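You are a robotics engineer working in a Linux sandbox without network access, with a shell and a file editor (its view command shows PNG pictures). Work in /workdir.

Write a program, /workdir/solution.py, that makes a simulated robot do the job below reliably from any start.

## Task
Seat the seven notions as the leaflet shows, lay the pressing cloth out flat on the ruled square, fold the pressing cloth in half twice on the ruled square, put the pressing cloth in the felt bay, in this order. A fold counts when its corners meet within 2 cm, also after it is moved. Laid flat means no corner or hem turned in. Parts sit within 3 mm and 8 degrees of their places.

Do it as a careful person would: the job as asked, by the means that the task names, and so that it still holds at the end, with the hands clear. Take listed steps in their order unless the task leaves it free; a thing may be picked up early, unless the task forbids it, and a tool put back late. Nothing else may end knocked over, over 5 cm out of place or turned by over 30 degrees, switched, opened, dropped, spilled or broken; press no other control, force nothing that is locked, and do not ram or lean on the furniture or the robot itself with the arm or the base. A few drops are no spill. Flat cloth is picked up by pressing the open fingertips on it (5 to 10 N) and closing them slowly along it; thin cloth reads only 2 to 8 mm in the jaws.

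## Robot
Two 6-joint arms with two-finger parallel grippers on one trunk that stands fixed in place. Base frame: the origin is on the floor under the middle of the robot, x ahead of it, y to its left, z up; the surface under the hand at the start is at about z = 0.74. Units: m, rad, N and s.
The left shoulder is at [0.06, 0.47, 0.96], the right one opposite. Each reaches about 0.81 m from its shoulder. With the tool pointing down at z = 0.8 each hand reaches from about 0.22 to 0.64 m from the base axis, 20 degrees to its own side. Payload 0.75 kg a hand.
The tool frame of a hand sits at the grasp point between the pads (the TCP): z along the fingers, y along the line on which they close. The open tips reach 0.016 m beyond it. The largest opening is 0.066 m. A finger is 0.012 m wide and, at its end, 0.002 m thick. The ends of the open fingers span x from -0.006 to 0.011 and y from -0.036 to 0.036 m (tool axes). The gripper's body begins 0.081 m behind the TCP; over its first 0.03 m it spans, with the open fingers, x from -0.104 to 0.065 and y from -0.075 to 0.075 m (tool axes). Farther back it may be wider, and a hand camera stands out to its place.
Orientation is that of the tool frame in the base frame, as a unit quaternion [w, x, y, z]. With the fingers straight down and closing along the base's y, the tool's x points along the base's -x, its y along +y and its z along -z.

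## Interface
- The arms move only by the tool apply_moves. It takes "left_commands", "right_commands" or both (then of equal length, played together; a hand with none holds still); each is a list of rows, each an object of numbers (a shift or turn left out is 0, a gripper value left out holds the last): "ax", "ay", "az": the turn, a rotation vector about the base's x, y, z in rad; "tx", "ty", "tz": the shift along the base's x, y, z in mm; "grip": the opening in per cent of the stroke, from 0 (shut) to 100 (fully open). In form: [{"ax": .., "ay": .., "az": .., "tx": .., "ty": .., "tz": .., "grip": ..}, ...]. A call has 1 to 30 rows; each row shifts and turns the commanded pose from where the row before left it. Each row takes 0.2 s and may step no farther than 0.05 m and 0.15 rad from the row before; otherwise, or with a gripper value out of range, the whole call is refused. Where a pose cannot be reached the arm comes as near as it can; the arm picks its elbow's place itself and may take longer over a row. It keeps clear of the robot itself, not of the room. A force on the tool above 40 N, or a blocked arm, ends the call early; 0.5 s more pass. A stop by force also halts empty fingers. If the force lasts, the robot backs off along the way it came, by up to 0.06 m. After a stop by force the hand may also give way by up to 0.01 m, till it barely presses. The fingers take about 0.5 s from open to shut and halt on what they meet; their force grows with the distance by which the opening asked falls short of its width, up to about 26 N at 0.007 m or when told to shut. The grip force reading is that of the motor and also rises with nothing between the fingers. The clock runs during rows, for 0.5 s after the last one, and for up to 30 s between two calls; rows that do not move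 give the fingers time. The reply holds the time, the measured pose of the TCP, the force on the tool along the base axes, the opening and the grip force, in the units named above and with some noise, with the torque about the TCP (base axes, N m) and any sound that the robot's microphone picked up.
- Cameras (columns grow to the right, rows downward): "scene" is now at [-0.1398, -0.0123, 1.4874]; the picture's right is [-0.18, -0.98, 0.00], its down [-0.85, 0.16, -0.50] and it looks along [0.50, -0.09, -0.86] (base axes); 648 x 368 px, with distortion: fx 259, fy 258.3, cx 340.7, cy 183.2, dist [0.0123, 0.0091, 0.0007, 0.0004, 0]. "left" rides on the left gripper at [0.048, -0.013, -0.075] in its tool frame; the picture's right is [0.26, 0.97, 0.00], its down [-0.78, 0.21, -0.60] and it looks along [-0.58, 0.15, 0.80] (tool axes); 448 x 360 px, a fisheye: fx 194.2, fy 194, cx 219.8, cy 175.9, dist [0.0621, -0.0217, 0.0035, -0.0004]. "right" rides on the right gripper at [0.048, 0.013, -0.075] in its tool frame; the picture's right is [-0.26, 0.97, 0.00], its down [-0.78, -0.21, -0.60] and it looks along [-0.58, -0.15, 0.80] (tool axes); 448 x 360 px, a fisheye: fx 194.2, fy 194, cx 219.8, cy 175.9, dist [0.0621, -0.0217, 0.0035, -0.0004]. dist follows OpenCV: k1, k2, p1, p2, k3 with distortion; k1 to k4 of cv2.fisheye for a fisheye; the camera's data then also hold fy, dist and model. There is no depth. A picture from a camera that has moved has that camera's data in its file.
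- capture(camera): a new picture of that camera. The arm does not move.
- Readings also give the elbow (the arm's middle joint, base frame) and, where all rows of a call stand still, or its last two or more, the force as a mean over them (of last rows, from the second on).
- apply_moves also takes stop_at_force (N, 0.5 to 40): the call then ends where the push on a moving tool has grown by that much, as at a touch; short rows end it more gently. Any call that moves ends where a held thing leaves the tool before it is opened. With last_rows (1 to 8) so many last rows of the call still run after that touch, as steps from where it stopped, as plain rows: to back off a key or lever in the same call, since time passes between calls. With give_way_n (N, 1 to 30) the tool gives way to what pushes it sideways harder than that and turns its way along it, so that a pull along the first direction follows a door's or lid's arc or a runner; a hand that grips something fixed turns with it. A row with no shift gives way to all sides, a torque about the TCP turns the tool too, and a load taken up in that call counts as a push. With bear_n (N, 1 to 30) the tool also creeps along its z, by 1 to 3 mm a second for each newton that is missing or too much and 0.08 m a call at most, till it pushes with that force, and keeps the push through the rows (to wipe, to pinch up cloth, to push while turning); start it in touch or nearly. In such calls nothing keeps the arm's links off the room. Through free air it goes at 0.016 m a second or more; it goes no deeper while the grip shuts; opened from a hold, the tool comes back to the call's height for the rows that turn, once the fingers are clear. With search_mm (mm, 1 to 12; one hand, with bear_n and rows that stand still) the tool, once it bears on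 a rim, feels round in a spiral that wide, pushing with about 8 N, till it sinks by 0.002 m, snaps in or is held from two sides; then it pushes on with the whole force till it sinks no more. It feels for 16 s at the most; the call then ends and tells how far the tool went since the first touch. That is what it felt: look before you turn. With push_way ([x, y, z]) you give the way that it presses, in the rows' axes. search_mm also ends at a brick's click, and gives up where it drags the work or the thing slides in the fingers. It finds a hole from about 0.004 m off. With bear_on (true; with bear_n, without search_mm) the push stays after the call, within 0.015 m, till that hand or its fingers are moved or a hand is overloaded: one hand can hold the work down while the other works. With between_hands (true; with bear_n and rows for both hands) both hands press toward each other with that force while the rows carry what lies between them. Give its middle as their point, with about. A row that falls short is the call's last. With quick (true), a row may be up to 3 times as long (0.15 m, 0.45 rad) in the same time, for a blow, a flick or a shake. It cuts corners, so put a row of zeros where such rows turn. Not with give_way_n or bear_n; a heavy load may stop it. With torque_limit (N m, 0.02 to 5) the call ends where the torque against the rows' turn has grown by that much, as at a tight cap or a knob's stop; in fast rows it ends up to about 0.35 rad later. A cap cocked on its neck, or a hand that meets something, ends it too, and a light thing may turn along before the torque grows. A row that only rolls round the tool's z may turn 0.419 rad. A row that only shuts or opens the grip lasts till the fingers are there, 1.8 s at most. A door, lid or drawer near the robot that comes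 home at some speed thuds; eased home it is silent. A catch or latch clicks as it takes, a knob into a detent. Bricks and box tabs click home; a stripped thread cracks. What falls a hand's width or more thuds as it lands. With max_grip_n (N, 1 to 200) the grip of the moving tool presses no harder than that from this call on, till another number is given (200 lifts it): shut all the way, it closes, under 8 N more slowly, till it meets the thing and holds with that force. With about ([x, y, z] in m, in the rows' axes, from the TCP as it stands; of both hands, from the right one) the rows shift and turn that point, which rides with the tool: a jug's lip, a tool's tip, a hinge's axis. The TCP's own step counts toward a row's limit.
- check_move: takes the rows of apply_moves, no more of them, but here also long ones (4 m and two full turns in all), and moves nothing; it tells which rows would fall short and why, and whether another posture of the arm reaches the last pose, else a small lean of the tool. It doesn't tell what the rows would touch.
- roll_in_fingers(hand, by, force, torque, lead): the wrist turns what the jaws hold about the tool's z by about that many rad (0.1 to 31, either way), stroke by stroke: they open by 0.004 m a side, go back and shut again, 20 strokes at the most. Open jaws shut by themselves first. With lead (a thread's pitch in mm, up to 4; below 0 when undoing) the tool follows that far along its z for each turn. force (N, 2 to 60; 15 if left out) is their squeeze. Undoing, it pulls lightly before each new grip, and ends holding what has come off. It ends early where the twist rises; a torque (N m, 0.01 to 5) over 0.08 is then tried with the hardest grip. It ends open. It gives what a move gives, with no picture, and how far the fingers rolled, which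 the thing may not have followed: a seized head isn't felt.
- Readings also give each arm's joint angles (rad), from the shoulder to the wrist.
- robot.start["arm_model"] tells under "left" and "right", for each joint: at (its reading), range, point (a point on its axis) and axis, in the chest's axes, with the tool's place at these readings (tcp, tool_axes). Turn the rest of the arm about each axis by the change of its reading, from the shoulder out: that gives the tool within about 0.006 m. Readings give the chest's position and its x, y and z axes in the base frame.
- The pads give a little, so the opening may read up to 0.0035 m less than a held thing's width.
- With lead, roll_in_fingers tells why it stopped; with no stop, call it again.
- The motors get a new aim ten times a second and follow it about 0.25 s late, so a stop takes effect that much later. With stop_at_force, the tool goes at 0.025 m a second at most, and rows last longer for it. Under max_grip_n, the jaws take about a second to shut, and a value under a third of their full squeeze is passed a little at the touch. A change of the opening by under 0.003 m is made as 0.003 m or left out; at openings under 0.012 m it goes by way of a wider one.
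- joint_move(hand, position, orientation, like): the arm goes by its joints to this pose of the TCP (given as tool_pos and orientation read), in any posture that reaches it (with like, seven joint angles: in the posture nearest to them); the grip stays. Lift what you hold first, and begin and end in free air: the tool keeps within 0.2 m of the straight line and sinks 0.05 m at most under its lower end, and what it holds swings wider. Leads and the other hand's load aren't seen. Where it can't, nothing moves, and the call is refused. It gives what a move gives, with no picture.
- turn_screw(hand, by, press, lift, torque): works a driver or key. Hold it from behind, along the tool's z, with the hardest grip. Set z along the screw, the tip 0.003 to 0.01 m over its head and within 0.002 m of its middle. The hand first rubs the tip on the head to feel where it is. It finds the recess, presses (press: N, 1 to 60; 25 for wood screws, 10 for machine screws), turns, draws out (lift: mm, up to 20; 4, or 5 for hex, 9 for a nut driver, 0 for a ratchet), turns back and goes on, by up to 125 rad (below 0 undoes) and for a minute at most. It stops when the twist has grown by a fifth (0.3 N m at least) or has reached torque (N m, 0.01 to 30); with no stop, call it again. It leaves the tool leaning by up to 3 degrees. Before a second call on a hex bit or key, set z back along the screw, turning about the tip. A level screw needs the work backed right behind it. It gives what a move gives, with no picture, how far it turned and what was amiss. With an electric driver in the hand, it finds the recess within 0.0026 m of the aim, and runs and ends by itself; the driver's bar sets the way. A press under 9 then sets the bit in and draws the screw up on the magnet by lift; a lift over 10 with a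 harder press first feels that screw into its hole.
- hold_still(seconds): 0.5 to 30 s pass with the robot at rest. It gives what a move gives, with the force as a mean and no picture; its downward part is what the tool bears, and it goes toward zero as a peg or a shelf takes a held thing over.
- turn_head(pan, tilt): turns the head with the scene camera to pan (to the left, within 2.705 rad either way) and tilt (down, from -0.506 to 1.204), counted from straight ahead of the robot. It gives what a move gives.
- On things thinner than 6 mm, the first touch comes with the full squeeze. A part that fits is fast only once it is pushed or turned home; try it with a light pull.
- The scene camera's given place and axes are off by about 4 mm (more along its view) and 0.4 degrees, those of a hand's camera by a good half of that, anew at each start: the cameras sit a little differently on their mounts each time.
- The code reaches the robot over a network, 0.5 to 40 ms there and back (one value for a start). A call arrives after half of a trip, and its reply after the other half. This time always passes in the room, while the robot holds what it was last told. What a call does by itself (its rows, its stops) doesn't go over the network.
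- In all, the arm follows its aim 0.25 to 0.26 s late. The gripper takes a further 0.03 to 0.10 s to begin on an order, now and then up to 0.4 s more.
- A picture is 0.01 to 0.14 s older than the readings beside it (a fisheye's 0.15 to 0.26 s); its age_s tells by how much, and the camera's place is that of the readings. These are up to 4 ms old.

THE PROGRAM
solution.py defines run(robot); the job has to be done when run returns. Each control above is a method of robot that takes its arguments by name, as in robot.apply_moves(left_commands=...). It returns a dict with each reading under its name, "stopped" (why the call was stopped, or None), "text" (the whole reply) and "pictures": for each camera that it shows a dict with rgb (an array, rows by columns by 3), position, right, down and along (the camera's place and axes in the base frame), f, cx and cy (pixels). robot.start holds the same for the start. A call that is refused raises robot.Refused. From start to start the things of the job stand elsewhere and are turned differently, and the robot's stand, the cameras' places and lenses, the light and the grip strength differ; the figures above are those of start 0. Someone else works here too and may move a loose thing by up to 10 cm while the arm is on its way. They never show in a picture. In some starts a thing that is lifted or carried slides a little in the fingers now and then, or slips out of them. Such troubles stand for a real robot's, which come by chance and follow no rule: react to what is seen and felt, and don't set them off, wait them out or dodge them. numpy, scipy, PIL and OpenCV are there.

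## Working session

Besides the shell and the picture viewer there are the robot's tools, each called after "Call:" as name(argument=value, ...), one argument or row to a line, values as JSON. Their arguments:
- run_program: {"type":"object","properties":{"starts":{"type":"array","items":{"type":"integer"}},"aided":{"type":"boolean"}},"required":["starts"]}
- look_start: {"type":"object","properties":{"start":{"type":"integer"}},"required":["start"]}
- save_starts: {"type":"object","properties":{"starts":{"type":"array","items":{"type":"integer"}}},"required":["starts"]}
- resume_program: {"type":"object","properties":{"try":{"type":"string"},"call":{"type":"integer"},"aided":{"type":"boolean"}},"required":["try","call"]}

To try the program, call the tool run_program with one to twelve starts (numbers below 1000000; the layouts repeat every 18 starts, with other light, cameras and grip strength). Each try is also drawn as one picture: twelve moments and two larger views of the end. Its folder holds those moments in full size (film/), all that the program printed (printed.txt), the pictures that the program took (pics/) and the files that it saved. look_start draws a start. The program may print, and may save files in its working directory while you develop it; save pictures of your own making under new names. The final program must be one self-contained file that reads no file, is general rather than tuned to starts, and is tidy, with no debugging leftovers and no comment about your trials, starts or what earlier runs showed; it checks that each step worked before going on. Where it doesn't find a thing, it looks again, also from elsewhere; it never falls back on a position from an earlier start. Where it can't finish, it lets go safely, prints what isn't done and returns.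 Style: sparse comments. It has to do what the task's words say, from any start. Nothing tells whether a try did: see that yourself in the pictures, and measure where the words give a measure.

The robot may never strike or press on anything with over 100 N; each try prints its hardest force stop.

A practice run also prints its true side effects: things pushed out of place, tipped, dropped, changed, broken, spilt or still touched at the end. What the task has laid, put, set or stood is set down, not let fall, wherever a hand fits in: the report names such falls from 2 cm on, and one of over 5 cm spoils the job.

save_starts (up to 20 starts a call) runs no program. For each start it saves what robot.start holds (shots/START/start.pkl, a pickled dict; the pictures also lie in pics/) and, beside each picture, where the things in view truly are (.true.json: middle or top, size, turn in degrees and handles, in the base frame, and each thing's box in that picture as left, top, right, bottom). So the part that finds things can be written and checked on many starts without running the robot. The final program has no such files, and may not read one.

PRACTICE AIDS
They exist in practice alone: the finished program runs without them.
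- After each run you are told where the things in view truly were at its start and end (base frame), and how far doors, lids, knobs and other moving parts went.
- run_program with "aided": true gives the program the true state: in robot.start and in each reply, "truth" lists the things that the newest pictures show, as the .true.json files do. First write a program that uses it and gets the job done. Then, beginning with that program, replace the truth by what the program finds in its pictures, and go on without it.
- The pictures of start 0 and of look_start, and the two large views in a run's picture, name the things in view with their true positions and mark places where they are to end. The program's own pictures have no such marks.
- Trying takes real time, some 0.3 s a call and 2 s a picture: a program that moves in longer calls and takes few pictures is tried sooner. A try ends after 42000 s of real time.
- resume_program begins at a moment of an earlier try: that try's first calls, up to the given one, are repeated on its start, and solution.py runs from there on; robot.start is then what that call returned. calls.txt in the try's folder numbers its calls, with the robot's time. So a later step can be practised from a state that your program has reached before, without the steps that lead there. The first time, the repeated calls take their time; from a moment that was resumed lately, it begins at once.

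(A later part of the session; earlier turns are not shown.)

```bash
cd /workdir; python3 - <<'P'
s=open('src/b_robot.py').read()
s=s.replace("BODY = np.array([[-0.107, -0.075, -0.21], [0.062, 0.075, -0.081]])","BODY = np.array([[[-0.04, -0.075, -0.21], [0.04, 0.075, -0.081]], [[-0.107, -0.04, -0.21], [0.062, 0.04, -0.07]]])")
s=s.replace("    return np.r_[fingers, lattice(*(np.linspace(a, b, n) for a, b, n in zip(*BODY, (9, 8, 3))))]","    return np.concatenate([fingers] + [lattice(*(np.linspace(a, b, n) for a, b, n in zip(*box, (7, 7, 3)))) for box in BODY])")
s=s.replace("""    def solid(self):
        return Solid(self.pose, *BODY)

""","")
s=s.replace("def clearance(","def hand_solids(pose):\n    return [Solid(pose, *box) for box in BODY]\n\n\ndef clearance(")
open('src/b_robot.py','w').write(s)
s=open('src/g_cloth.py').read()
s=s.replace("[first.solid()]","hand_solids(first.pose)")
open('src/g_cloth.py','w').write(s)
P
cat > e29.py <<'P'
def apart(poses,width=0.0):
    (a,b)=poses.values()
    return min(clearance(a,width,hand_solids(b)),clearance(b,width,hand_solids(a)))
def holding(points,yaws,pitch=0.0):
    for extra in np.arange(0,0.9,0.04):
        poses={}
        for a,p in points.items():
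            need=a.lean_to_reach(p+UP*0.012,REACH+0.005)
            lean=np.array([need[0],-a.side*max(-a.side*need[1],extra)]); lean[0]-=np.clip((0.27-p[0])/0.04,0,1)*0.25
            R_=tool_axes(yaws[a],lean); poses[a]=Pose(p-R_@[0,0,TIP],R_)
        if apart(poses)>0.015: break
    return poses
def tilted(pose,along,angle):
    tip=pose([0,0,TIP]); R_=turn(np.cross(along,UP)*angle)@pose.R
    return Pose(tip-R_@[0,0,TIP]+UP*0.02*abs(angle),R_)
def fold(rig,C,bite=0.034,width=0.044,side=(0.012,0.027),tilt=0.04,drop=0.008):
    L,R=rig.arms; m=rig.mat
    near={L:C[0],R:C[1]}; far={L:C[3],R:C[2]}; start={}; yaw={}; al={}
    for a in rig.arms:
        c=near[a]; al[a]=c.hems[int(a is L)]; hem=c.hems[int(a is R)]
        start[a]=c.p+al[a]*(bite-width/2)+hem*side[a is R]; yaw[a]=bearing(-hem)
    for lean in np.arange(0,0.9,0.03):
        poses={a:tilted(touching(start[a],yaw[a],-lean),al[a],tilt) for a in rig.arms}
        if apart(poses,width)>0.012 and all(a.reaches(poses[a]) for a in rig.arms): break
    hover(rig,poses); print(pinch(rig,poses,width)); DEV('mid')
    T=own(rig); end={R:at_height((T[0]+T[1])/2,TABLE)+[-0.018,0.02,0]}; end[L]=end[R]+start[L]-start[R]
    def at(t,z,dx=0): return holding({a:at_height(start[a]+(end[a]-start[a])*t+[dx,0,0],TABLE+z) for a in rig.arms},yaw)
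    for st in ([(0.15,0.055),(0.3,0.09),(0.45,0.115),(0.55,0.115),(0.7,0.085),(0.8,0.06),(1,0.022),(1,drop)],):
        P=[at(*s) for s in st]
        rig.move({a:[p[a] for p in P] for a in rig.arms},0.012); DEV('mid')
    print([(1e3*m.local(a.pose([0,0,TIP]))).round() for a in rig.arms],[np.degrees(yaw_and_lean(a.pose.R)[1]).round() for a in rig.arms])
    W=np.array([0.006,0.012,0.018,0.024,0.024]); P=[at(1,drop,w/2) for w in W]
    rig.play({a:[p[a] for p in P] for a in rig.arms},dict.fromkeys(rig.arms,W)); rig.let_go(rig.arms,0.024); DEV('mid')
    P=[at(1,drop+z,0.012+x) for x,z in ((0.003,0.004),(0.01,0.009),(0.02,0.01),(0.032,0.006),(0.04,0.004))]
    rig.move({a:[p[a] for p in P] for a in rig.arms},0.005); DEV('mid')
    lift(rig,L,R); rig.park(R)
    closeup(rig,L,far[L].p,'folded'); rig.park(L); closeup(rig,R,far[R].p,'folded')
    rig.park(L,R); DEV('laid'); mark(rig,'folded')
def body(robot):
    rig,L,R=resume(robot); m=rig.mat
    C=survey(rig).sheet(); fold(rig,C)
P
./x.sh e29.py 037
```

```text
(no output)
```

Call:
resume_program(
  try="037_start3",
  call=246,
  aided=true,
)

```text
start 3: the program ran to its end; ended at 483 s after 34 calls; force stops 0; side effects: none; picture: runs/043_start3/film.png
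truly, at the start (base frame, m): blue cotton reel middle [0.334, 0.115, 0.764], turned -46.0 degrees; red cotton reel middle [0.315, 0.236, 0.764], turned -20.0 degrees; black cotton reel middle [0.345, 0.179, 0.764], turned -22.0 degrees; tailors thimble middle [0.392, 0.263, 0.755], turned -48.0 degrees; round tape measure middle [0.455, 0.065, 0.751], turned -150.0 degrees; little pincushion middle [0.266, 0.125, 0.763], turned 104.0 degrees; chalk pen middle [0.252, 0.062, 0.776], turned -48.0 degrees; pressing cloth middle [0.52, 0.241, 0.756], its own corners [[0.473, 0.346, 0.741], [0.46, 0.2, 0.74], [0.578, 0.187, 0.741], [0.589, 0.336, 0.741]], 30% lying open; ruled square top [0.4, -0.18, 0.74], turned -90.0 degrees; felt bay top [0.475, -0.515, 0.748], turned -90.0 degrees; pink notions tray middle [0.312, 0.165, 0.746], turned -90.0 degrees; leaflet middle [0.701, -0.163, 0.873], turned -93.0 degrees; wooden fitting tray middle [0.41, -0.515, 0.758], turned -90.0 degrees
truly, at the end (base frame, m): blue cotton reel middle [0.334, 0.115, 0.764], turned -46.0 degrees; red cotton reel middle [0.315, 0.236, 0.764], turned -20.0 degrees; black cotton reel middle [0.345, 0.179, 0.764], turned -22.0 degrees; tailors thimble middle [0.392, 0.263, 0.755], turned -48.0 degrees; round tape measure middle [0.439, 0.031, 0.751], turned 166.0 degrees; little pincushion middle [0.266, 0.125, 0.763], turned 104.0 degrees; chalk pen middle [0.252, 0.062, 0.776], turned -48.0 degrees; pressing cloth middle [0.488, -0.11, 0.746], its own corners [[0.57, -0.178, 0.743], [0.577, -0.166, 0.742], [0.56, -0.185, 0.744], [0.444, -0.097, 0.758]], 27% lying open; ruled square top [0.4, -0.18, 0.74], turned -90.0 degrees; felt bay top [0.475, -0.515, 0.748], turned -90.0 degrees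; wooden fitting tray middle [0.41, -0.515, 0.758], turned -90.0 degrees; pink notions tray middle [0.312, 0.165, 0.746], turned -90.0 degrees
12 pinch left [-139.  142.    2.] yaw 90 lean 9 drift [-1. -1. 19.] w 0.002 True
12 pinch right [-138.   28.    2.] yaw -90 lean 9 drift [-1. -0. 19.] w 0.0017 True
True
13 mid [[135, 1, 4], [144, 16, 2], [-149, 5, 7], [-161, 25, 1]] 0.51 0.783 [0.002, 0.0017]
16 mid [[139, 3, 4], [148, 16, 3], [118, 7, 16], [18, 91, 22]] 0.26 0.777 [0.002, 0.0017]
[array([123., 142.,   8.]), array([122.,  30.,  11.])] [array([ 23., -24.]), array([0., 0.])]
19 mid [[145, 3, 1], [154, 14, 3], [133, 0, 4], [23, 90, 20]] 0.27 0.767 [0.0235, 0.0235]
21 mid [[171, 4, 0], [178, 16, 5], [163, -2, 5], [45, 83, 19]] 0.27 0.768 [0.0235, 0.0235]
28 folded [44, 83, 18] 0.27
32 folded [170, 2, 3] 0.27
34 laid [[170, 2, 3], [177, 14, 2], [160, -5, 4], [44, 83, 18]] 0.27 0.766 [0.0656, 0.0656]
== call 34 t 482.8 folded
```

```bash
cd /workdir; ./both.sh 043
```

```text
(no output)
```

View /workdir/view/a.png

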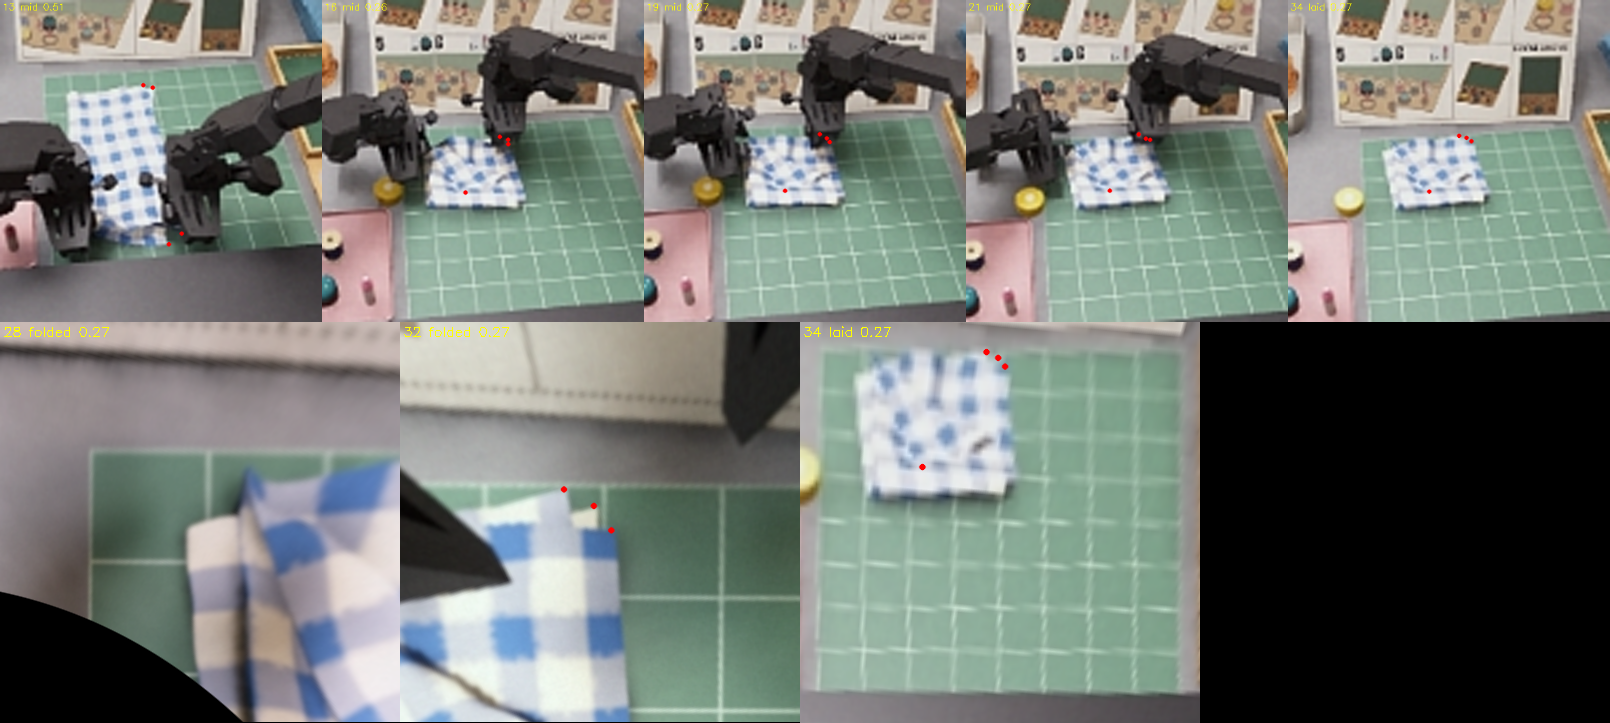

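```bash
cd /workdir; python3 - <<'P'
s=open('e29.py').read()
s=s[:s.index('def fold')]+'''def film_pinch(rig,a,pose,width):
    rig.go(a,[pose.shifted(UP*0.07),pose.shifted(UP*0.008)],width=width,within=0.0015)
    rig.play({a: [pose.shifted(UP * z) for z in (0.005, 0.002, 0, 0, 0)]},loads=np.array([0, 0, 0, 3.5, 6.5]))
    keep('held',rig.look(a)); print((1e3*(a.pose.p-pose.p)).round(1),np.degrees(pose.twist_to(a.pose)[3:]).round(1))
    for w in (0.034,0.026,0.018,0.012,0):
        rig.grip({a:w},2); keep('held',rig.look(a)); DEV('mid'); print((1e3*(a.pose.p-pose.p)).round(1),np.degrees(pose.twist_to(a.pose)[3:]).round(1))
    rig.move({a:a.pose.shifted(UP*0.02)},0.008); keep('held',rig.look(a)); DEV('mid')
    rig.move({a:a.pose.shifted([0.02,0,0.03])},0.008); keep('held',rig.look(a)); DEV('mid')
def body(robot):
    rig,L,R=resume(robot); m=rig.mat
    C=survey(rig).sheet(); c=C[1]
    p=c.p+c.hems[0]*0.012+c.hems[1]*0.04
    film_pinch(rig,R,tilted(touching(p,np.pi/2,0),c.hems[0],0.04),0.044)
'''
open('e30.py','w').write(s)
P
cat > hv.py <<'P'
from dev import *
V=[v for r in sys.argv[1].split(',') for v in views(r) if v.fisheye and v.tag.startswith(tuple(sys.argv[2].split(',')))]
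if len(sys.argv)>3: V=eval('V['+sys.argv[3]+']')
ims=[]
for v in V:
    c=v.placed(v.mount).project(np.array([0,0,TIP-0.004])).astype(int); im=v.rgb[c[1]-55:c[1]+55,c[0]-75:c[0]+75][::-1,::-1]
    ims.append(label(big(255*(np.maximum(im,0)/255)**0.7,3),f'{v.call} {v.tag}'))
show('a',montage(ims,4,1.0))
P
./x.sh e30.py 037
```

```text
(no output)
```

Call:
resume_program(
  try="037_start3",
  call=246,
  aided=true,
)

```text
start 3: the program ran to its end; ended at 445 s after 37 calls; force stops 0; side effects: visit cloth is still touched; picture: runs/044_start3/film.png
truly, at the start (base frame, m): blue cotton reel middle [0.334, 0.115, 0.764], turned -46.0 degrees; red cotton reel middle [0.315, 0.236, 0.764], turned -20.0 degrees; black cotton reel middle [0.345, 0.179, 0.764], turned -22.0 degrees; tailors thimble middle [0.392, 0.263, 0.755], turned -48.0 degrees; round tape measure middle [0.455, 0.065, 0.751], turned -150.0 degrees; little pincushion middle [0.266, 0.125, 0.763], turned 104.0 degrees; chalk pen middle [0.252, 0.062, 0.776], turned -48.0 degrees; pressing cloth middle [0.52, 0.241, 0.756], its own corners [[0.473, 0.346, 0.741], [0.46, 0.2, 0.74], [0.578, 0.187, 0.741], [0.589, 0.336, 0.741]], 30% lying open; ruled square top [0.4, -0.18, 0.74], turned -90.0 degrees; felt bay top [0.475, -0.515, 0.748], turned -90.0 degrees; pink notions tray middle [0.312, 0.165, 0.746], turned -90.0 degrees; leaflet middle [0.701, -0.163, 0.873], turned -93.0 degrees; wooden fitting tray middle [0.41, -0.515, 0.758], turned -90.0 degrees
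truly, at the end (base frame, m): blue cotton reel middle [0.334, 0.115, 0.764], turned -46.0 degrees; red cotton reel middle [0.315, 0.236, 0.764], turned -20.0 degrees; black cotton reel middle [0.345, 0.179, 0.764], turned -22.0 degrees; tailors thimble middle [0.392, 0.263, 0.755], turned -48.0 degrees; round tape measure middle [0.439, 0.031, 0.751], turned 166.0 degrees; little pincushion middle [0.266, 0.125, 0.763], turned 104.0 degrees; chalk pen middle [0.252, 0.062, 0.776], turned -48.0 degrees; pressing cloth middle [0.391, -0.107, 0.75], its own corners [[0.533, -0.187, 0.744], [0.543, -0.173, 0.742], [0.285, -0.181, 0.806], [0.28, -0.154, 0.801]], 47% lying open; ruled square top [0.4, -0.18, 0.74], turned -90.0 degrees; felt bay top [0.475, -0.515, 0.748], turned -90.0 degrees; pink notions tray middle [0.312, 0.165, 0.746], turned -90.0 degrees; wooden fitting tray middle [0.41, -0.515, 0.758], turned -90.0 degrees; leaflet middle [0.701, -0.163, 0.873], turned -93.0 degrees
[0.4 1.2 0.6] [ 0.2 -0.1 -0.2]
13 mid [[144, -4, 4], [152, 9, 2], [-144, 6, 16], [-156, 18, 1]] 0.52 0.756 [0.0, 0.0354]
[-3.1  1.7  0.1] [-0.1  0.3 -0.1]
17 mid [[139, -5, 4], [148, 8, 2], [-146, 9, 16], [-150, 25, 1]] 0.52 0.756 [0.0, 0.0262]
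[0.4 2.5 0.4] [ 0.2 -0.2 -0.4]
21 mid [[139, -5, 4], [148, 8, 2], [-148, 10, 16], [-144, 25, 1]] 0.51 0.759 [0.0, 0.0167]
[2.8 2.9 0.5] [ 0.5 -0.2 -0.4]
25 mid [[138, -5, 4], [147, 8, 2], [-150, 1, 12], [-146, 28, 12]] 0.52 0.758 [0.0, 0.0122]
[3.6 2.7 0.5] [ 0.4 -0.3 -0.5]
29 mid [[133, -7, 4], [143, 7, 2], [-150, 3, 17], [-137, 28, 14]] 0.5 0.759 [0.0, 0.002]
[3.3 3.3 0.8] [ 0.6 -0.3 -0.5]
33 mid [[133, -7, 4], [143, 7, 2], [-144, 0, 36], [-138, 27, 33]] 0.5 0.776 [0.0, 0.0017]
37 mid [[133, -7, 4], [143, 7, 2], [-115, -1, 66], [-120, 26, 61]] 0.47 0.806 [0.0, 0.0017]
```

```bash
cd /workdir; python3 hv.py 044 held
```

```text
(no output)
```

View /workdir/view/a.png

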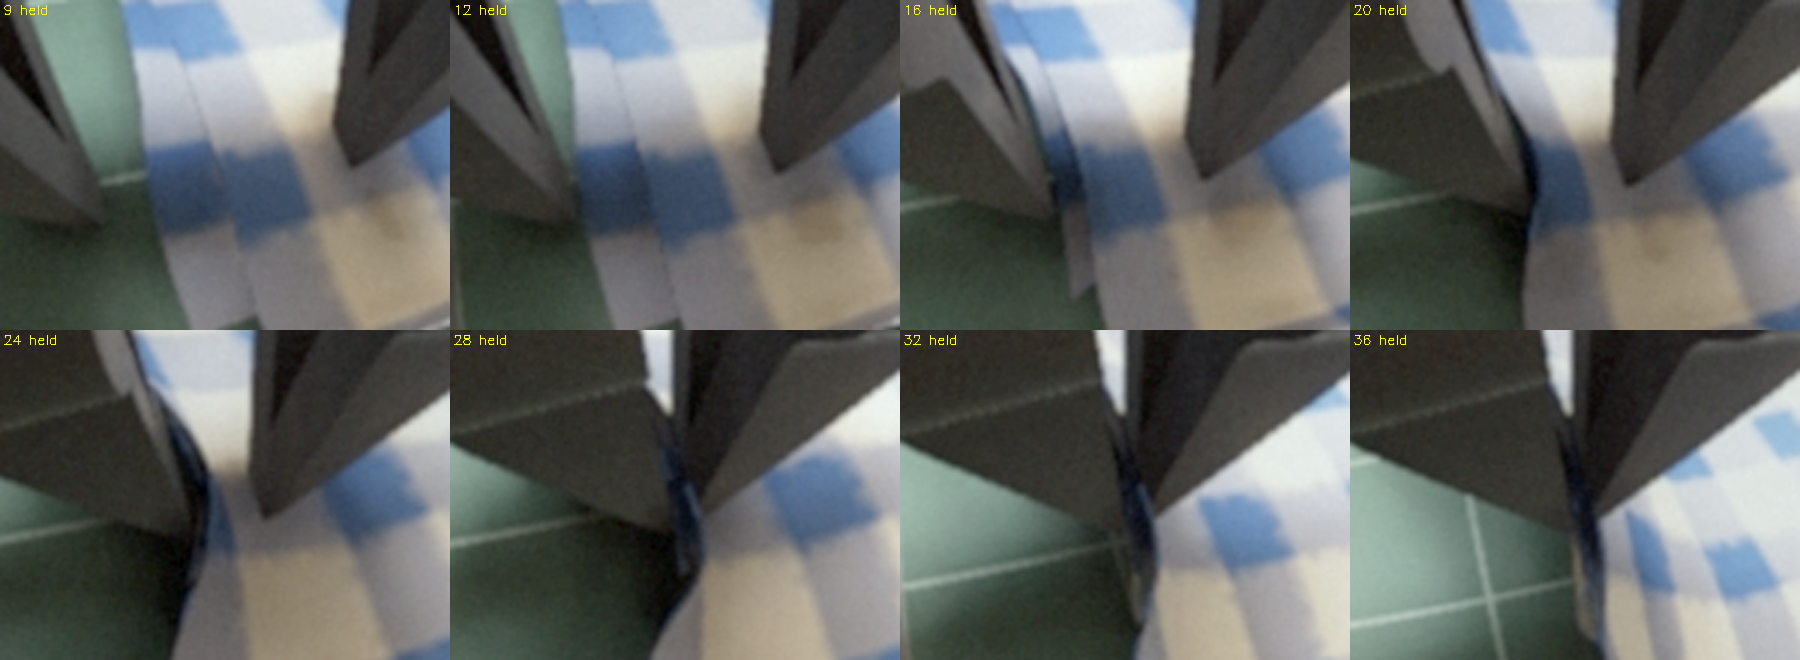

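```bash
cd /workdir; python3 - <<'P'
s=open('e29.py').read()
s=s.replace("side=(0.012,0.027)","side=(0.012,0.04)").replace("drop=0.008","drop=0.012").replace("[-0.018,0.02,0]","[-0.018,0.032,0]")
a=s.index("    P=[at(1,drop+z"); b=s.index("    lift(rig,L,R); rig.park(R)")
s=s[:a]+s[b:]
open('e31.py','w').write(s)
P
./x.sh e31.py 037
```

```text
(no output)
```

Call:
resume_program(
  try="037_start3",
  call=246,
  aided=true,
)

```text
start 3: the program ran to its end; ended at 478 s after 33 calls; force stops 0; side effects: none; picture: runs/045_start3/film.png
truly, at the start (base frame, m): blue cotton reel middle [0.334, 0.115, 0.764], turned -46.0 degrees; red cotton reel middle [0.315, 0.236, 0.764], turned -20.0 degrees; black cotton reel middle [0.345, 0.179, 0.764], turned -22.0 degrees; tailors thimble middle [0.392, 0.263, 0.755], turned -48.0 degrees; round tape measure middle [0.455, 0.065, 0.751], turned -150.0 degrees; little pincushion middle [0.266, 0.125, 0.763], turned 104.0 degrees; chalk pen middle [0.252, 0.062, 0.776], turned -48.0 degrees; pressing cloth middle [0.52, 0.241, 0.756], its own corners [[0.473, 0.346, 0.741], [0.46, 0.2, 0.74], [0.578, 0.187, 0.741], [0.589, 0.336, 0.741]], 30% lying open; ruled square top [0.4, -0.18, 0.74], turned -90.0 degrees; felt bay top [0.475, -0.515, 0.748], turned -90.0 degrees; pink notions tray middle [0.312, 0.165, 0.746], turned -90.0 degrees; leaflet middle [0.701, -0.163, 0.873], turned -93.0 degrees; wooden fitting tray middle [0.41, -0.515, 0.758], turned -90.0 degrees
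truly, at the end (base frame, m): blue cotton reel middle [0.334, 0.115, 0.764], turned -46.0 degrees; red cotton reel middle [0.315, 0.236, 0.764], turned -20.0 degrees; black cotton reel middle [0.345, 0.179, 0.764], turned -22.0 degrees; tailors thimble middle [0.392, 0.263, 0.755], turned -48.0 degrees; round tape measure middle [0.439, 0.031, 0.751], turned 166.0 degrees; little pincushion middle [0.266, 0.125, 0.763], turned 104.0 degrees; chalk pen middle [0.252, 0.062, 0.776], turned -48.0 degrees; pressing cloth middle [0.47, -0.095, 0.746], its own corners [[0.532, -0.177, 0.743], [0.541, -0.165, 0.743], [0.527, -0.181, 0.749], [0.428, -0.08, 0.754]], 27% lying open; ruled square top [0.4, -0.18, 0.74], turned -90.0 degrees; felt bay top [0.475, -0.515, 0.748], turned -90.0 degrees; wooden fitting tray middle [0.41, -0.515, 0.758], turned -90.0 degrees; pink notions tray middle [0.312, 0.165, 0.746], turned -90.0 degrees
   [call 11 stop] stopped in row 4 (left hand): the held thing left the tool; the commanded pose is now the measured one []
13 pinch left [-139.  142.    3.] yaw 90 lean 12 drift [-4.  1. 17.] w 0.0017 True
13 pinch right [-138.   41.    3.] yaw -90 lean 12 drift [ 2.  1. 20.] w 0.0014 True
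True
14 mid [[134, 7, 4], [142, 22, 2], [-148, 4, 3], [-162, 25, 1]] 0.49 0.781 [0.0017, 0.0014]
17 mid [[132, 4, 2], [142, 17, 2], [131, 12, 3], [29, 96, 24]] 0.25 0.775 [0.0017, 0.0014]
[array([119., 145.,  13.]), array([120.,  47.,   9.])] [array([ 21., -23.]), array([0., 2.])]
20 mid [[132, 3, 3], [141, 15, 3], [128, 0, 10], [24, 95, 15]] 0.26 0.781 [0.0241, 0.0241]
27 folded [141, 15, 3] 0.27
31 folded [141, 15, 3] 0.27
33 laid [[132, 3, 3], [141, 15, 3], [127, -1, 9], [28, 100, 14]] 0.27 0.78 [0.066, 0.066]
== call 33 t 477.7 folded
```

```bash
cd /workdir; ./both.sh 045
```

```text
(no output)
```

View /workdir/view/a.png

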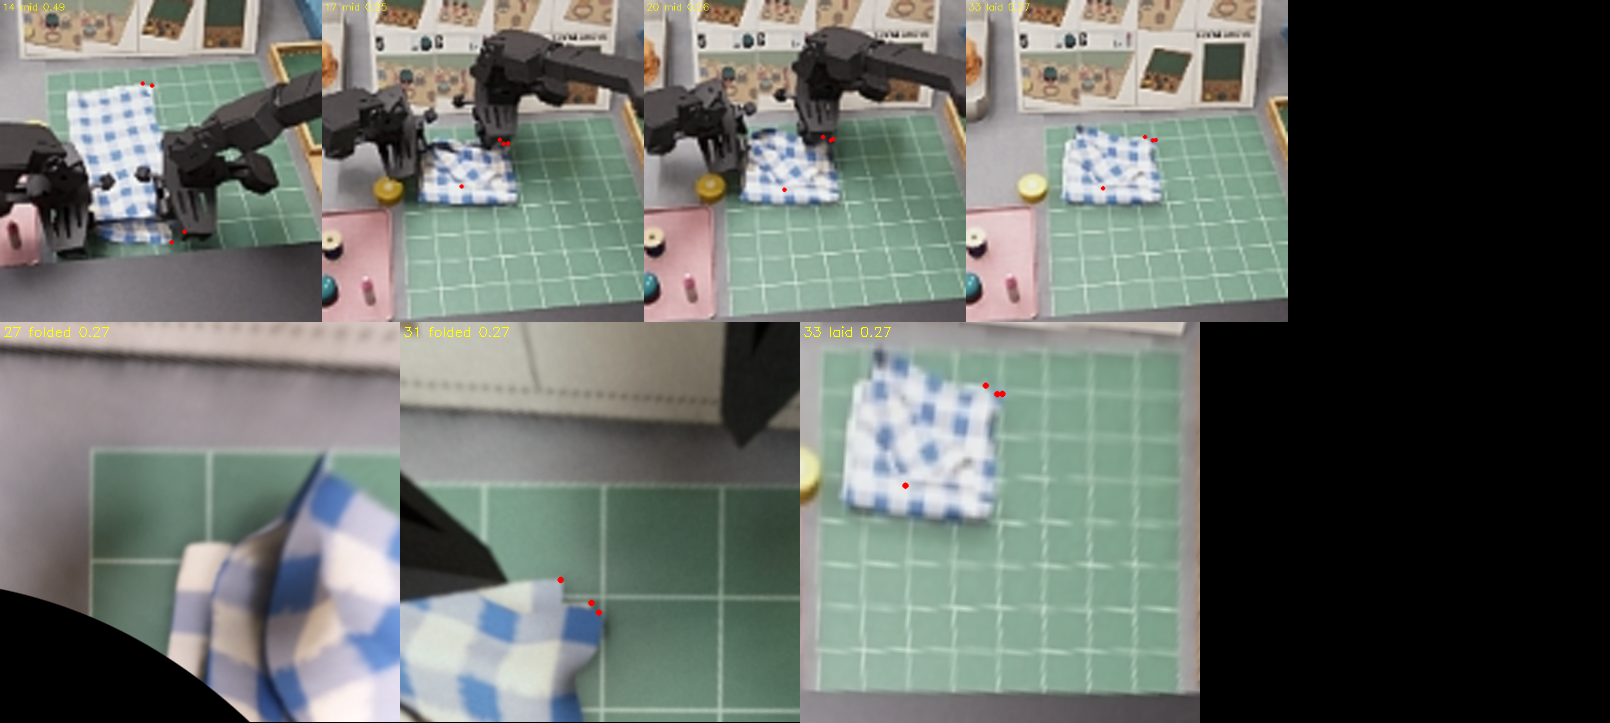

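```bash
cd /workdir; python3 - <<'P'
s=open('e31.py').read()
s=s.replace("    hover(rig,poses); print(pinch(rig,poses,width)); DEV('mid')","""    hover(rig,poses)
    for k in range(2):
        for a in rig.arms:
            old=a.pose; v=look_on_mat(rig,a); keep('held',v); t=old.twist_to(a.pose); print(a.name,v.sure,(1e3*t[:3]).round(1),np.degrees(t[3:]).round(1))
        if not k: rig.move({a:p.shifted(UP*0.035) for a,p in poses.items()})
    print(pinch(rig,poses,width)); DEV('mid')
    if own(rig,3)[2]<0.745: return""")
open('e32.py','w').write(s)
P
./x.sh e32.py 037
```

```text
(no output)
```

Call:
resume_program(
  try="037_start3",
  call=246,
  aided=true,
)

```text
start 3: the program ran to its end; ended at 439 s after 21 calls; force stops 0; side effects: visit cloth is still touched; picture: runs/046_start3/film.png
truly, at the start (base frame, m): blue cotton reel middle [0.334, 0.115, 0.764], turned -46.0 degrees; red cotton reel middle [0.315, 0.236, 0.764], turned -20.0 degrees; black cotton reel middle [0.345, 0.179, 0.764], turned -22.0 degrees; tailors thimble middle [0.392, 0.263, 0.755], turned -48.0 degrees; round tape measure middle [0.455, 0.065, 0.751], turned -150.0 degrees; little pincushion middle [0.266, 0.125, 0.763], turned 104.0 degrees; chalk pen middle [0.252, 0.062, 0.776], turned -48.0 degrees; pressing cloth middle [0.52, 0.241, 0.756], its own corners [[0.473, 0.346, 0.741], [0.46, 0.2, 0.74], [0.578, 0.187, 0.741], [0.589, 0.336, 0.741]], 30% lying open; ruled square top [0.4, -0.18, 0.74], turned -90.0 degrees; felt bay top [0.475, -0.515, 0.748], turned -90.0 degrees; pink notions tray middle [0.312, 0.165, 0.746], turned -90.0 degrees; leaflet middle [0.701, -0.163, 0.873], turned -93.0 degrees; wooden fitting tray middle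 [0.41, -0.515, 0.758], turned -90.0 degrees
truly, at the end (base frame, m): blue cotton reel middle [0.334, 0.115, 0.764], turned -46.0 degrees; red cotton reel middle [0.315, 0.236, 0.764], turned -20.0 degrees; black cotton reel middle [0.345, 0.179, 0.764], turned -22.0 degrees; tailors thimble middle [0.392, 0.263, 0.755], turned -48.0 degrees; little pincushion middle [0.266, 0.125, 0.763], turned 104.0 degrees; chalk pen middle [0.252, 0.062, 0.776], turned -48.0 degrees; pressing cloth middle [0.388, -0.1, 0.745], its own corners [[0.536, -0.177, 0.744], [0.545, -0.162, 0.742], [0.282, -0.157, 0.771], [0.239, -0.152, 0.741]], 50% lying open; ruled square top [0.4, -0.18, 0.74], turned -90.0 degrees; pink notions tray middle [0.312, 0.165, 0.746], turned -90.0 degrees; wooden fitting tray middle [0.41, -0.515, 0.758], turned -90.0 degrees; leaflet middle [0.701, -0.163, 0.873], turned -93.0 degrees
left False [-0.3  0.1 -0.9] [ 0.2  0.2 -0. ]
right True [-0.5 -0.7 -0.4] [-0.  0.  0.]
left False [ 0.   0.2 -0.3] [-0.1  0.1 -0. ]
right True [-0.  -0.  -0.3] [-0. -0.  0.]
20 pinch left [-139.  142.    3.] yaw 90 lean 12 drift [ 1. -1. 20.] w 0.002 True
20 pinch right [-138.   41.    3.] yaw -90 lean 12 drift [-1.  0. 18.] w 0.0017 True
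True
21 mid [[136, 3, 4], [145, 18, 2], [-118, 23, 31], [-161, 28, 1]] 0.5 0.785 [0.002, 0.0017]
```

```bash
cd /workdir; cat > e33.py <<'P'
def body(robot):
    rig,L,R=resume(robot); m=rig.mat
    for name,p in (('bare',[0.0,-0.025,0]),('two',[0.0,0.04,0]),('bare',[-0.1,-0.025,0]),('two',[-0.1,0.04,0]),('one',[-0.146,0.05,0])):
        p=m(p); pose=touching(p,np.pi/2,0); rig.go(R,[pose.shifted(UP*0.04),pose.shifted(UP*0.008)],width=0.0,within=0.001)
        rig.play({R:[pose.shifted(UP*z) for z in (0.006,0.004,0.002,0,0)]},loads=np.array([0,0,0,0,0])); Z=[(R.pose.p-pose.p)[2]]
        for f in (2,4,6.5,10):
            rig.play({R:[pose]*3},loads=f); Z.append((R.pose.p-pose.p)[2])
        print(name,(1e3*np.array(Z)).round(1),R.force); lift(rig,R,by=0.03)
P
./x.sh e33.py 037
```

```text
(no output)
```

Call:
resume_program(
  try="037_start3",
  call=246,
  aided=true,
)

```text
start 3: the program ran to its end; ended at 483 s after 57 calls; force stops 0; side effects: none; picture: runs/047_start3/film.png
truly, at the start (base frame, m): blue cotton reel middle [0.334, 0.115, 0.764], turned -46.0 degrees; red cotton reel middle [0.315, 0.236, 0.764], turned -20.0 degrees; black cotton reel middle [0.345, 0.179, 0.764], turned -22.0 degrees; tailors thimble middle [0.392, 0.263, 0.755], turned -48.0 degrees; round tape measure middle [0.455, 0.065, 0.751], turned -150.0 degrees; little pincushion middle [0.266, 0.125, 0.763], turned 104.0 degrees; chalk pen middle [0.252, 0.062, 0.776], turned -48.0 degrees; pressing cloth middle [0.52, 0.241, 0.756], its own corners [[0.473, 0.346, 0.741], [0.46, 0.2, 0.74], [0.578, 0.187, 0.741], [0.589, 0.336, 0.741]], 30% lying open; ruled square top [0.4, -0.18, 0.74], turned -90.0 degrees; felt bay top [0.475, -0.515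, 0.748], turned -90.0 degrees; pink notions tray middle [0.312, 0.165, 0.746], turned -90.0 degrees; leaflet middle [0.701, -0.163, 0.873], turned -93.0 degrees; wooden fitting tray middle [0.41, -0.515, 0.758], turned -90.0 degrees
truly, at the end (base frame, m): blue cotton reel middle [0.334, 0.115, 0.764], turned -46.0 degrees; red cotton reel middle [0.315, 0.236, 0.764], turned -20.0 degrees; black cotton reel middle [0.345, 0.179, 0.764], turned -22.0 degrees; tailors thimble middle [0.392, 0.263, 0.755], turned -48.0 degrees; round tape measure middle [0.439, 0.031, 0.751], turned 166.0 degrees; little pincushion middle [0.266, 0.125, 0.763], turned 104.0 degrees; chalk pen middle [0.252, 0.062, 0.776], turned -48.0 degrees; pressing cloth middle [0.4, -0.108, 0.743], its own corners [[0.55, -0.183, 0.744], [0.558, -0.17, 0.742], [0.263, -0.181, 0.756], [0.251, -0.17, 0.741]], 52% lying open; ruled square top [0.4, -0.18, 0.74], turned -90.0 degrees; pink notions tray middle [0.312, 0.165, 0.746], turned -90.0 degrees; wooden fitting tray middle [0.41, -0.515, 0.758], turned -90.0 degrees; leaflet middle [0.701, -0.163, 0.873], turned -93.0 degrees
bare [2.4 0.9 0.9 0.9 0.9] [ 1.  -0.9 19.8]
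two [3.  2.6 2.5 2.5 2.5] [ 5.2  4.9 23.9]
bare [1.1 1.1 1.1 1.1 1.1] [-0.7 -2.7 33.3]
two [2.8 2.6 2.7 2.6 2.6] [-0.7  5.1 25.6]
   [call 55 stop] None ["right hand out of reach, approached as far as the arm can: row 1 (row 1: the arm would meet the robot's body; short by 0.006 m and 0.017 rad)"]
   [call 56 stop] None ["right hand out of reach, approached as far as the arm can: row 1 (row 1: the arm would meet the robot's body; short by 0.021 m and 0.052 rad)"]
one [2.3 2.4 2.4 2.4 2.4] [ 0.1 -0.9 19.8]
```

```bash
cd /workdir; python3 - <<'P'
s=open('e31.py').read()
a=s.index("    hover(rig,poses); print(pinch"); b=s.index("    T=own(rig)")
s=s[:a]+'''    hover(rig,poses)
    rig.move({a:p.shifted(UP*0.008) for a,p in poses.items()},0.02,dict.fromkeys(poses,width)); rig.settle({a:p.shifted(UP*0.008) for a,p in poses.items()},0.0015,4)
    rig.play({a: [p.shifted(UP * z) for z in (0.005, 0.002, 0, 0, 0)] for a, p in poses.items()},loads=np.array([0, 0, 0, 3.5, 6.5]))
    rig.grip({L:0.0},8) or rig.grip({L:0.0},4)
    keep('held',rig.look(R))
    for d in ([0.008,0,0.02],[0.025,-0.006,0.04],[0.045,-0.016,0.055]):
        rig.move({L:poses[L].shifted(d)},0.008); keep('held',rig.look(R)); DEV('mid'); print(apart({a:a.pose for a in rig.arms}))
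    for w in (0.026,0.012,0):
        rig.grip({R:w},3); keep('held',rig.look(R))
    rig.move({R:R.pose.shifted(UP*0.02)},0.008); keep('held',rig.look(R)); DEV('mid')
    if own(rig,3)[2]<0.745: return
'''+s[b:]
s=s.replace("side=(0.012,0.04)","side=(0.012,0.03)").replace("[-0.018,0.032,0]","[-0.018,0.022,0]").replace("tilt=0.04","tilt=0.02").replace("[(0.15,0.055),","[(0.2,0.065),")
s=s.replace("if apart(poses,width)>0.012","if apart(poses,width)>0.04")
open('e34.py','w').write(s)
P
./x.sh e34.py 037
```

```text
(no output)
```

Call:
resume_program(
  try="037_start3",
  call=246,
  aided=true,
)

```text
start 3: the program ran to its end; ended at 501 s after 57 calls; force stops 0; side effects: none; picture: runs/048_start3/film.png
truly, at the start (base frame, m): blue cotton reel middle [0.334, 0.115, 0.764], turned -46.0 degrees; red cotton reel middle [0.315, 0.236, 0.764], turned -20.0 degrees; black cotton reel middle [0.345, 0.179, 0.764], turned -22.0 degrees; tailors thimble middle [0.392, 0.263, 0.755], turned -48.0 degrees; round tape measure middle [0.455, 0.065, 0.751], turned -150.0 degrees; little pincushion middle [0.266, 0.125, 0.763], turned 104.0 degrees; chalk pen middle [0.252, 0.062, 0.776], turned -48.0 degrees; pressing cloth middle [0.52, 0.241, 0.756], its own corners [[0.473, 0.346, 0.741], [0.46, 0.2, 0.74], [0.578, 0.187, 0.741], [0.589, 0.336, 0.741]], 30% lying open; ruled square top [0.4, -0.18, 0.74], turned -90.0 degrees; felt bay top [0.475, -0.515, 0.748], turned -90.0 degrees; pink notions tray middle [0.312, 0.165, 0.746], turned -90.0 degrees; leaflet middle [0.701, -0.163, 0.873], turned -93.0 degrees; wooden fitting tray middle [0.41, -0.515, 0.758], turned -90.0 degrees
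truly, at the end (base frame, m): blue cotton reel middle [0.334, 0.115, 0.764], turned -46.0 degrees; red cotton reel middle [0.315, 0.236, 0.764], turned -20.0 degrees; black cotton reel middle [0.345, 0.179, 0.764], turned -22.0 degrees; tailors thimble middle [0.392, 0.263, 0.755], turned -48.0 degrees; round tape measure middle [0.439, 0.031, 0.751], turned 166.0 degrees; little pincushion middle [0.266, 0.125, 0.763], turned 104.0 degrees; chalk pen middle [0.252, 0.062, 0.776], turned -48.0 degrees; pressing cloth middle [0.469, -0.094, 0.744], its own corners [[0.53, -0.176, 0.741], [0.539, -0.165, 0.742], [0.541, -0.174, 0.745], [0.536, -0.132, 0.746]], 28% lying open; ruled square top [0.4, -0.18, 0.74], turned -90.0 degrees; felt bay top [0.475, -0.515, 0.748], turned -90.0 degrees; wooden fitting tray middle [0.41, -0.515, 0.758], turned -90.0 degrees; pink notions tray middle [0.312, 0.165, 0.746], turned -90.0 degrees
17 mid [[140, 15, 4], [147, 30, 1], [-133, 11, 16], [-146, 21, 1]] 0.48 0.785 [0.0017, 0.0439]
0.04231319479521983
21 mid [[140, 15, 4], [147, 30, 1], [-132, 3, 14], [-145, 24, 2]] 0.47 0.803 [0.0017, 0.0439]
0.042906938851496546
25 mid [[140, 15, 4], [147, 30, 1], [-133, -1, 5], [-143, 28, 7]] 0.45 0.818 [0.0017, 0.0439]
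0.03858092578078777
38 mid [[138, 12, 4], [145, 28, 2], [-140, -1, 29], [-133, 35, 31]] 0.46 0.818 [0.0017, 0.002]
41 mid [[132, 5, 4], [141, 17, 3], [124, 11, 27], [122, 46, 17]] 0.25 0.771 [0.0017, 0.002]
[array([122., 153.,  10.]), array([122.,  42.,  10.])] [array([ 22., -22.]), array([0., 1.])]
44 mid [[131, 4, 1], [140, 16, 3], [141, 7, 5], [133, 48, 11]] 0.28 0.763 [0.0238, 0.0238]
51 folded [136, 48, 6] 0.28
55 folded [141, 6, 5] 0.28
57 laid [[130, 4, 1], [139, 15, 2], [141, 6, 5], [136, 48, 6]] 0.28 0.762 [0.066, 0.0656]
== call 57 t 501.0 folded
```

```bash
cd /workdir; cat > all.sh <<'P'
#!/bin/bash
cd /workdir; python3 hv.py $1 held; cp view/a.png view/c.png; ./both.sh $1 $2; python3 - <<'Q'
import cv2, numpy as np
a,b=cv2.imread('/workdir/view/a.png'),cv2.imread('/workdir/view/c.png'); b=cv2.resize(b,None,fx=0.8,fy=0.8); w=max(a.shape[1],b.shape[1])
cv2.imwrite('/workdir/view/a.png',np.vstack([cv2.copyMakeBorder(x,0,0,0,w-x.shape[1],0) for x in (b,a)]))
Q
P
chmod +x all.sh; ./all.sh 048 1:6
```

```text
(no output)
```

View /workdir/view/a.png

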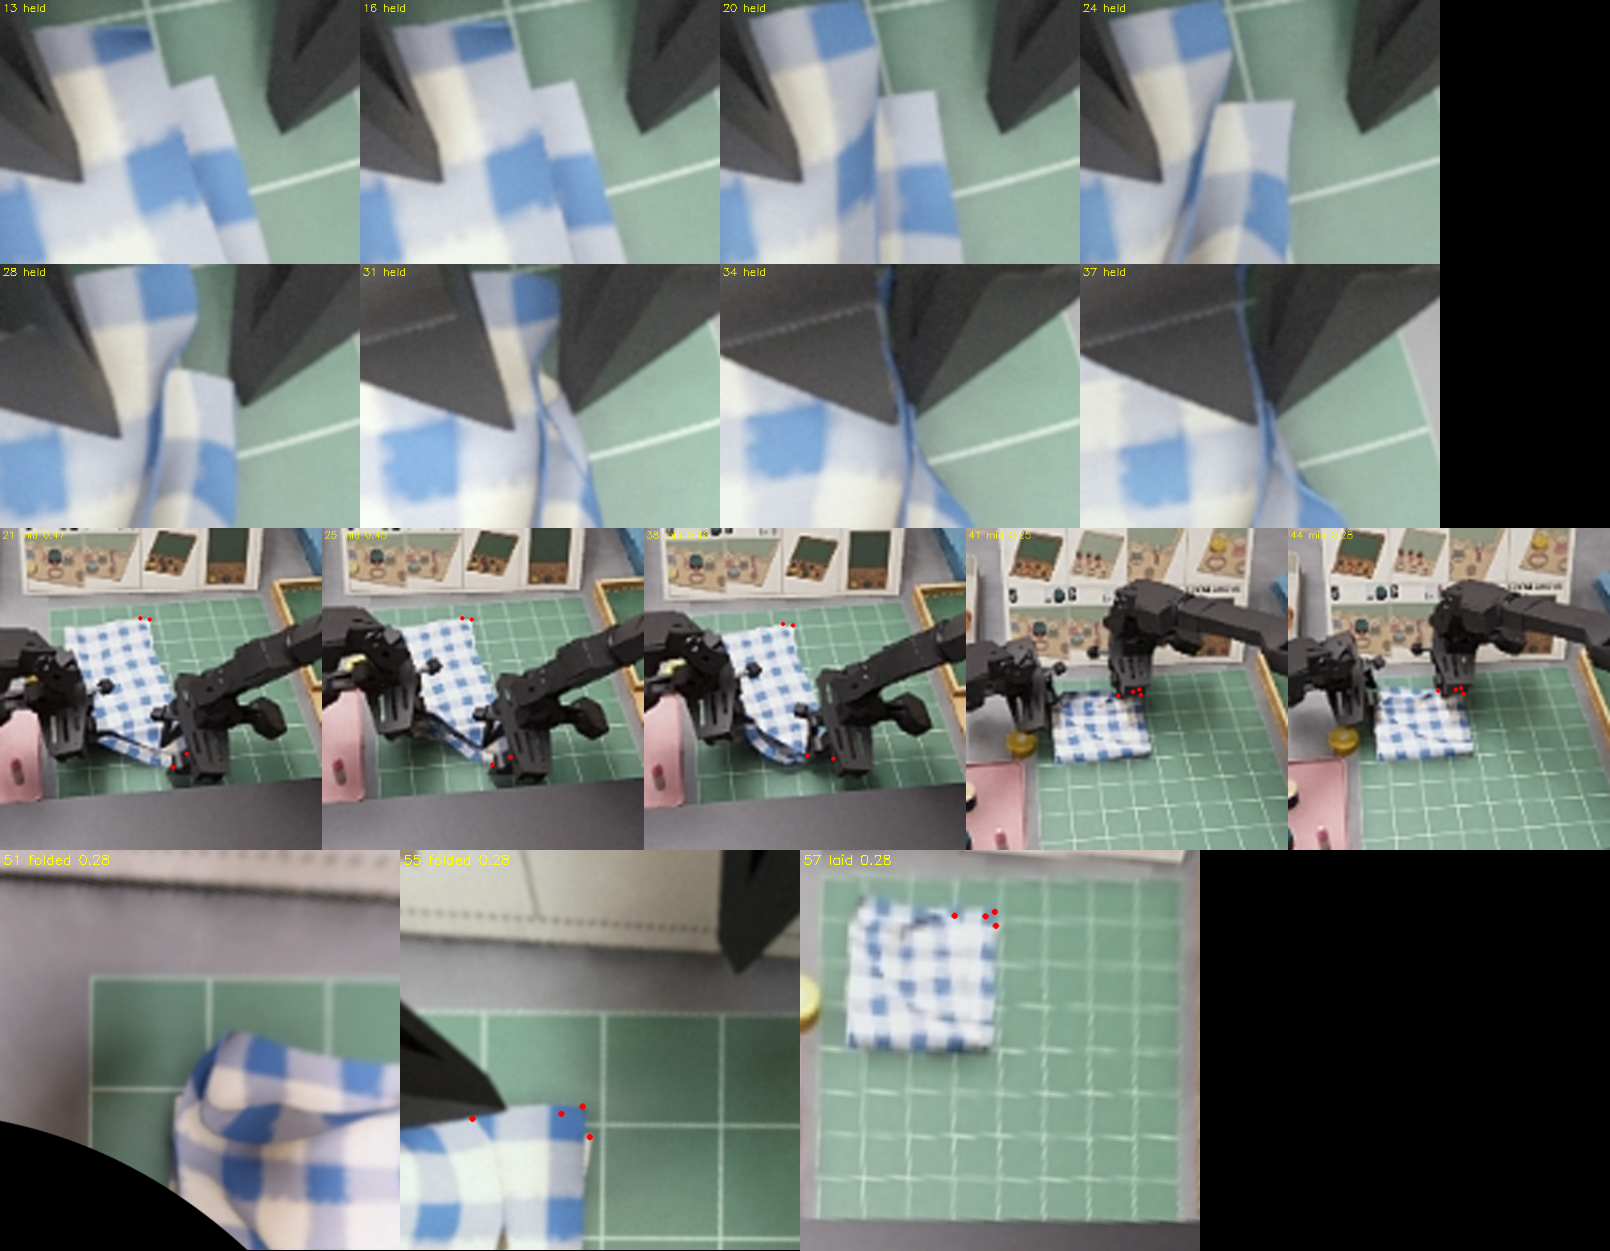

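```bash
cd /workdir; python3 - <<'P'
s=open('e29.py').read()
s=s[:s.index('def fold')]+'''def hem_point(cloth,p,inward):
    d=cloth.rim-p; depth=d@inward; near=(np.abs(np.cross(d,inward)[:,2])<0.008)&(np.abs(depth)<0.04)
    return p+inward*np.median(depth[near])
def body(robot):
    rig,L,R=resume(robot); m=rig.mat; inward=np.array([0,1.0,0]); y=-0.135
    for x,bite,tilt in ((-0.11,0.016,0.025),(0.09,0.02,0.025),(-0.03,0.024,0.025),(0.05,0.028,0.025),(-0.07,0.02,0.0),(0.01,0.012,0.025)):
        p=m([x,y,0]); hover(rig,{R:touching(p,0,0)}); p=hem_point(ClothMap(look_on_mat(rig,R),m,0.001),p,inward); y=m.local(p)[1]
        w=bite+0.008; pose=tilted(touching(p+inward*(bite-w/2),0,0),inward,tilt)
        print(x,bite,tilt); pinch(rig,{R:pose},w,0.012); keep('held',rig.look(R))
        rig.move({R:pose.shifted(UP*0.004)},0.008); rig.let_go([R],0.03); lift(rig,R)
    rig.park(R); DEV('laid')
'''
open('e35.py','w').write(s)
P
./x.sh e35.py 033
```

```text
(no output)
```

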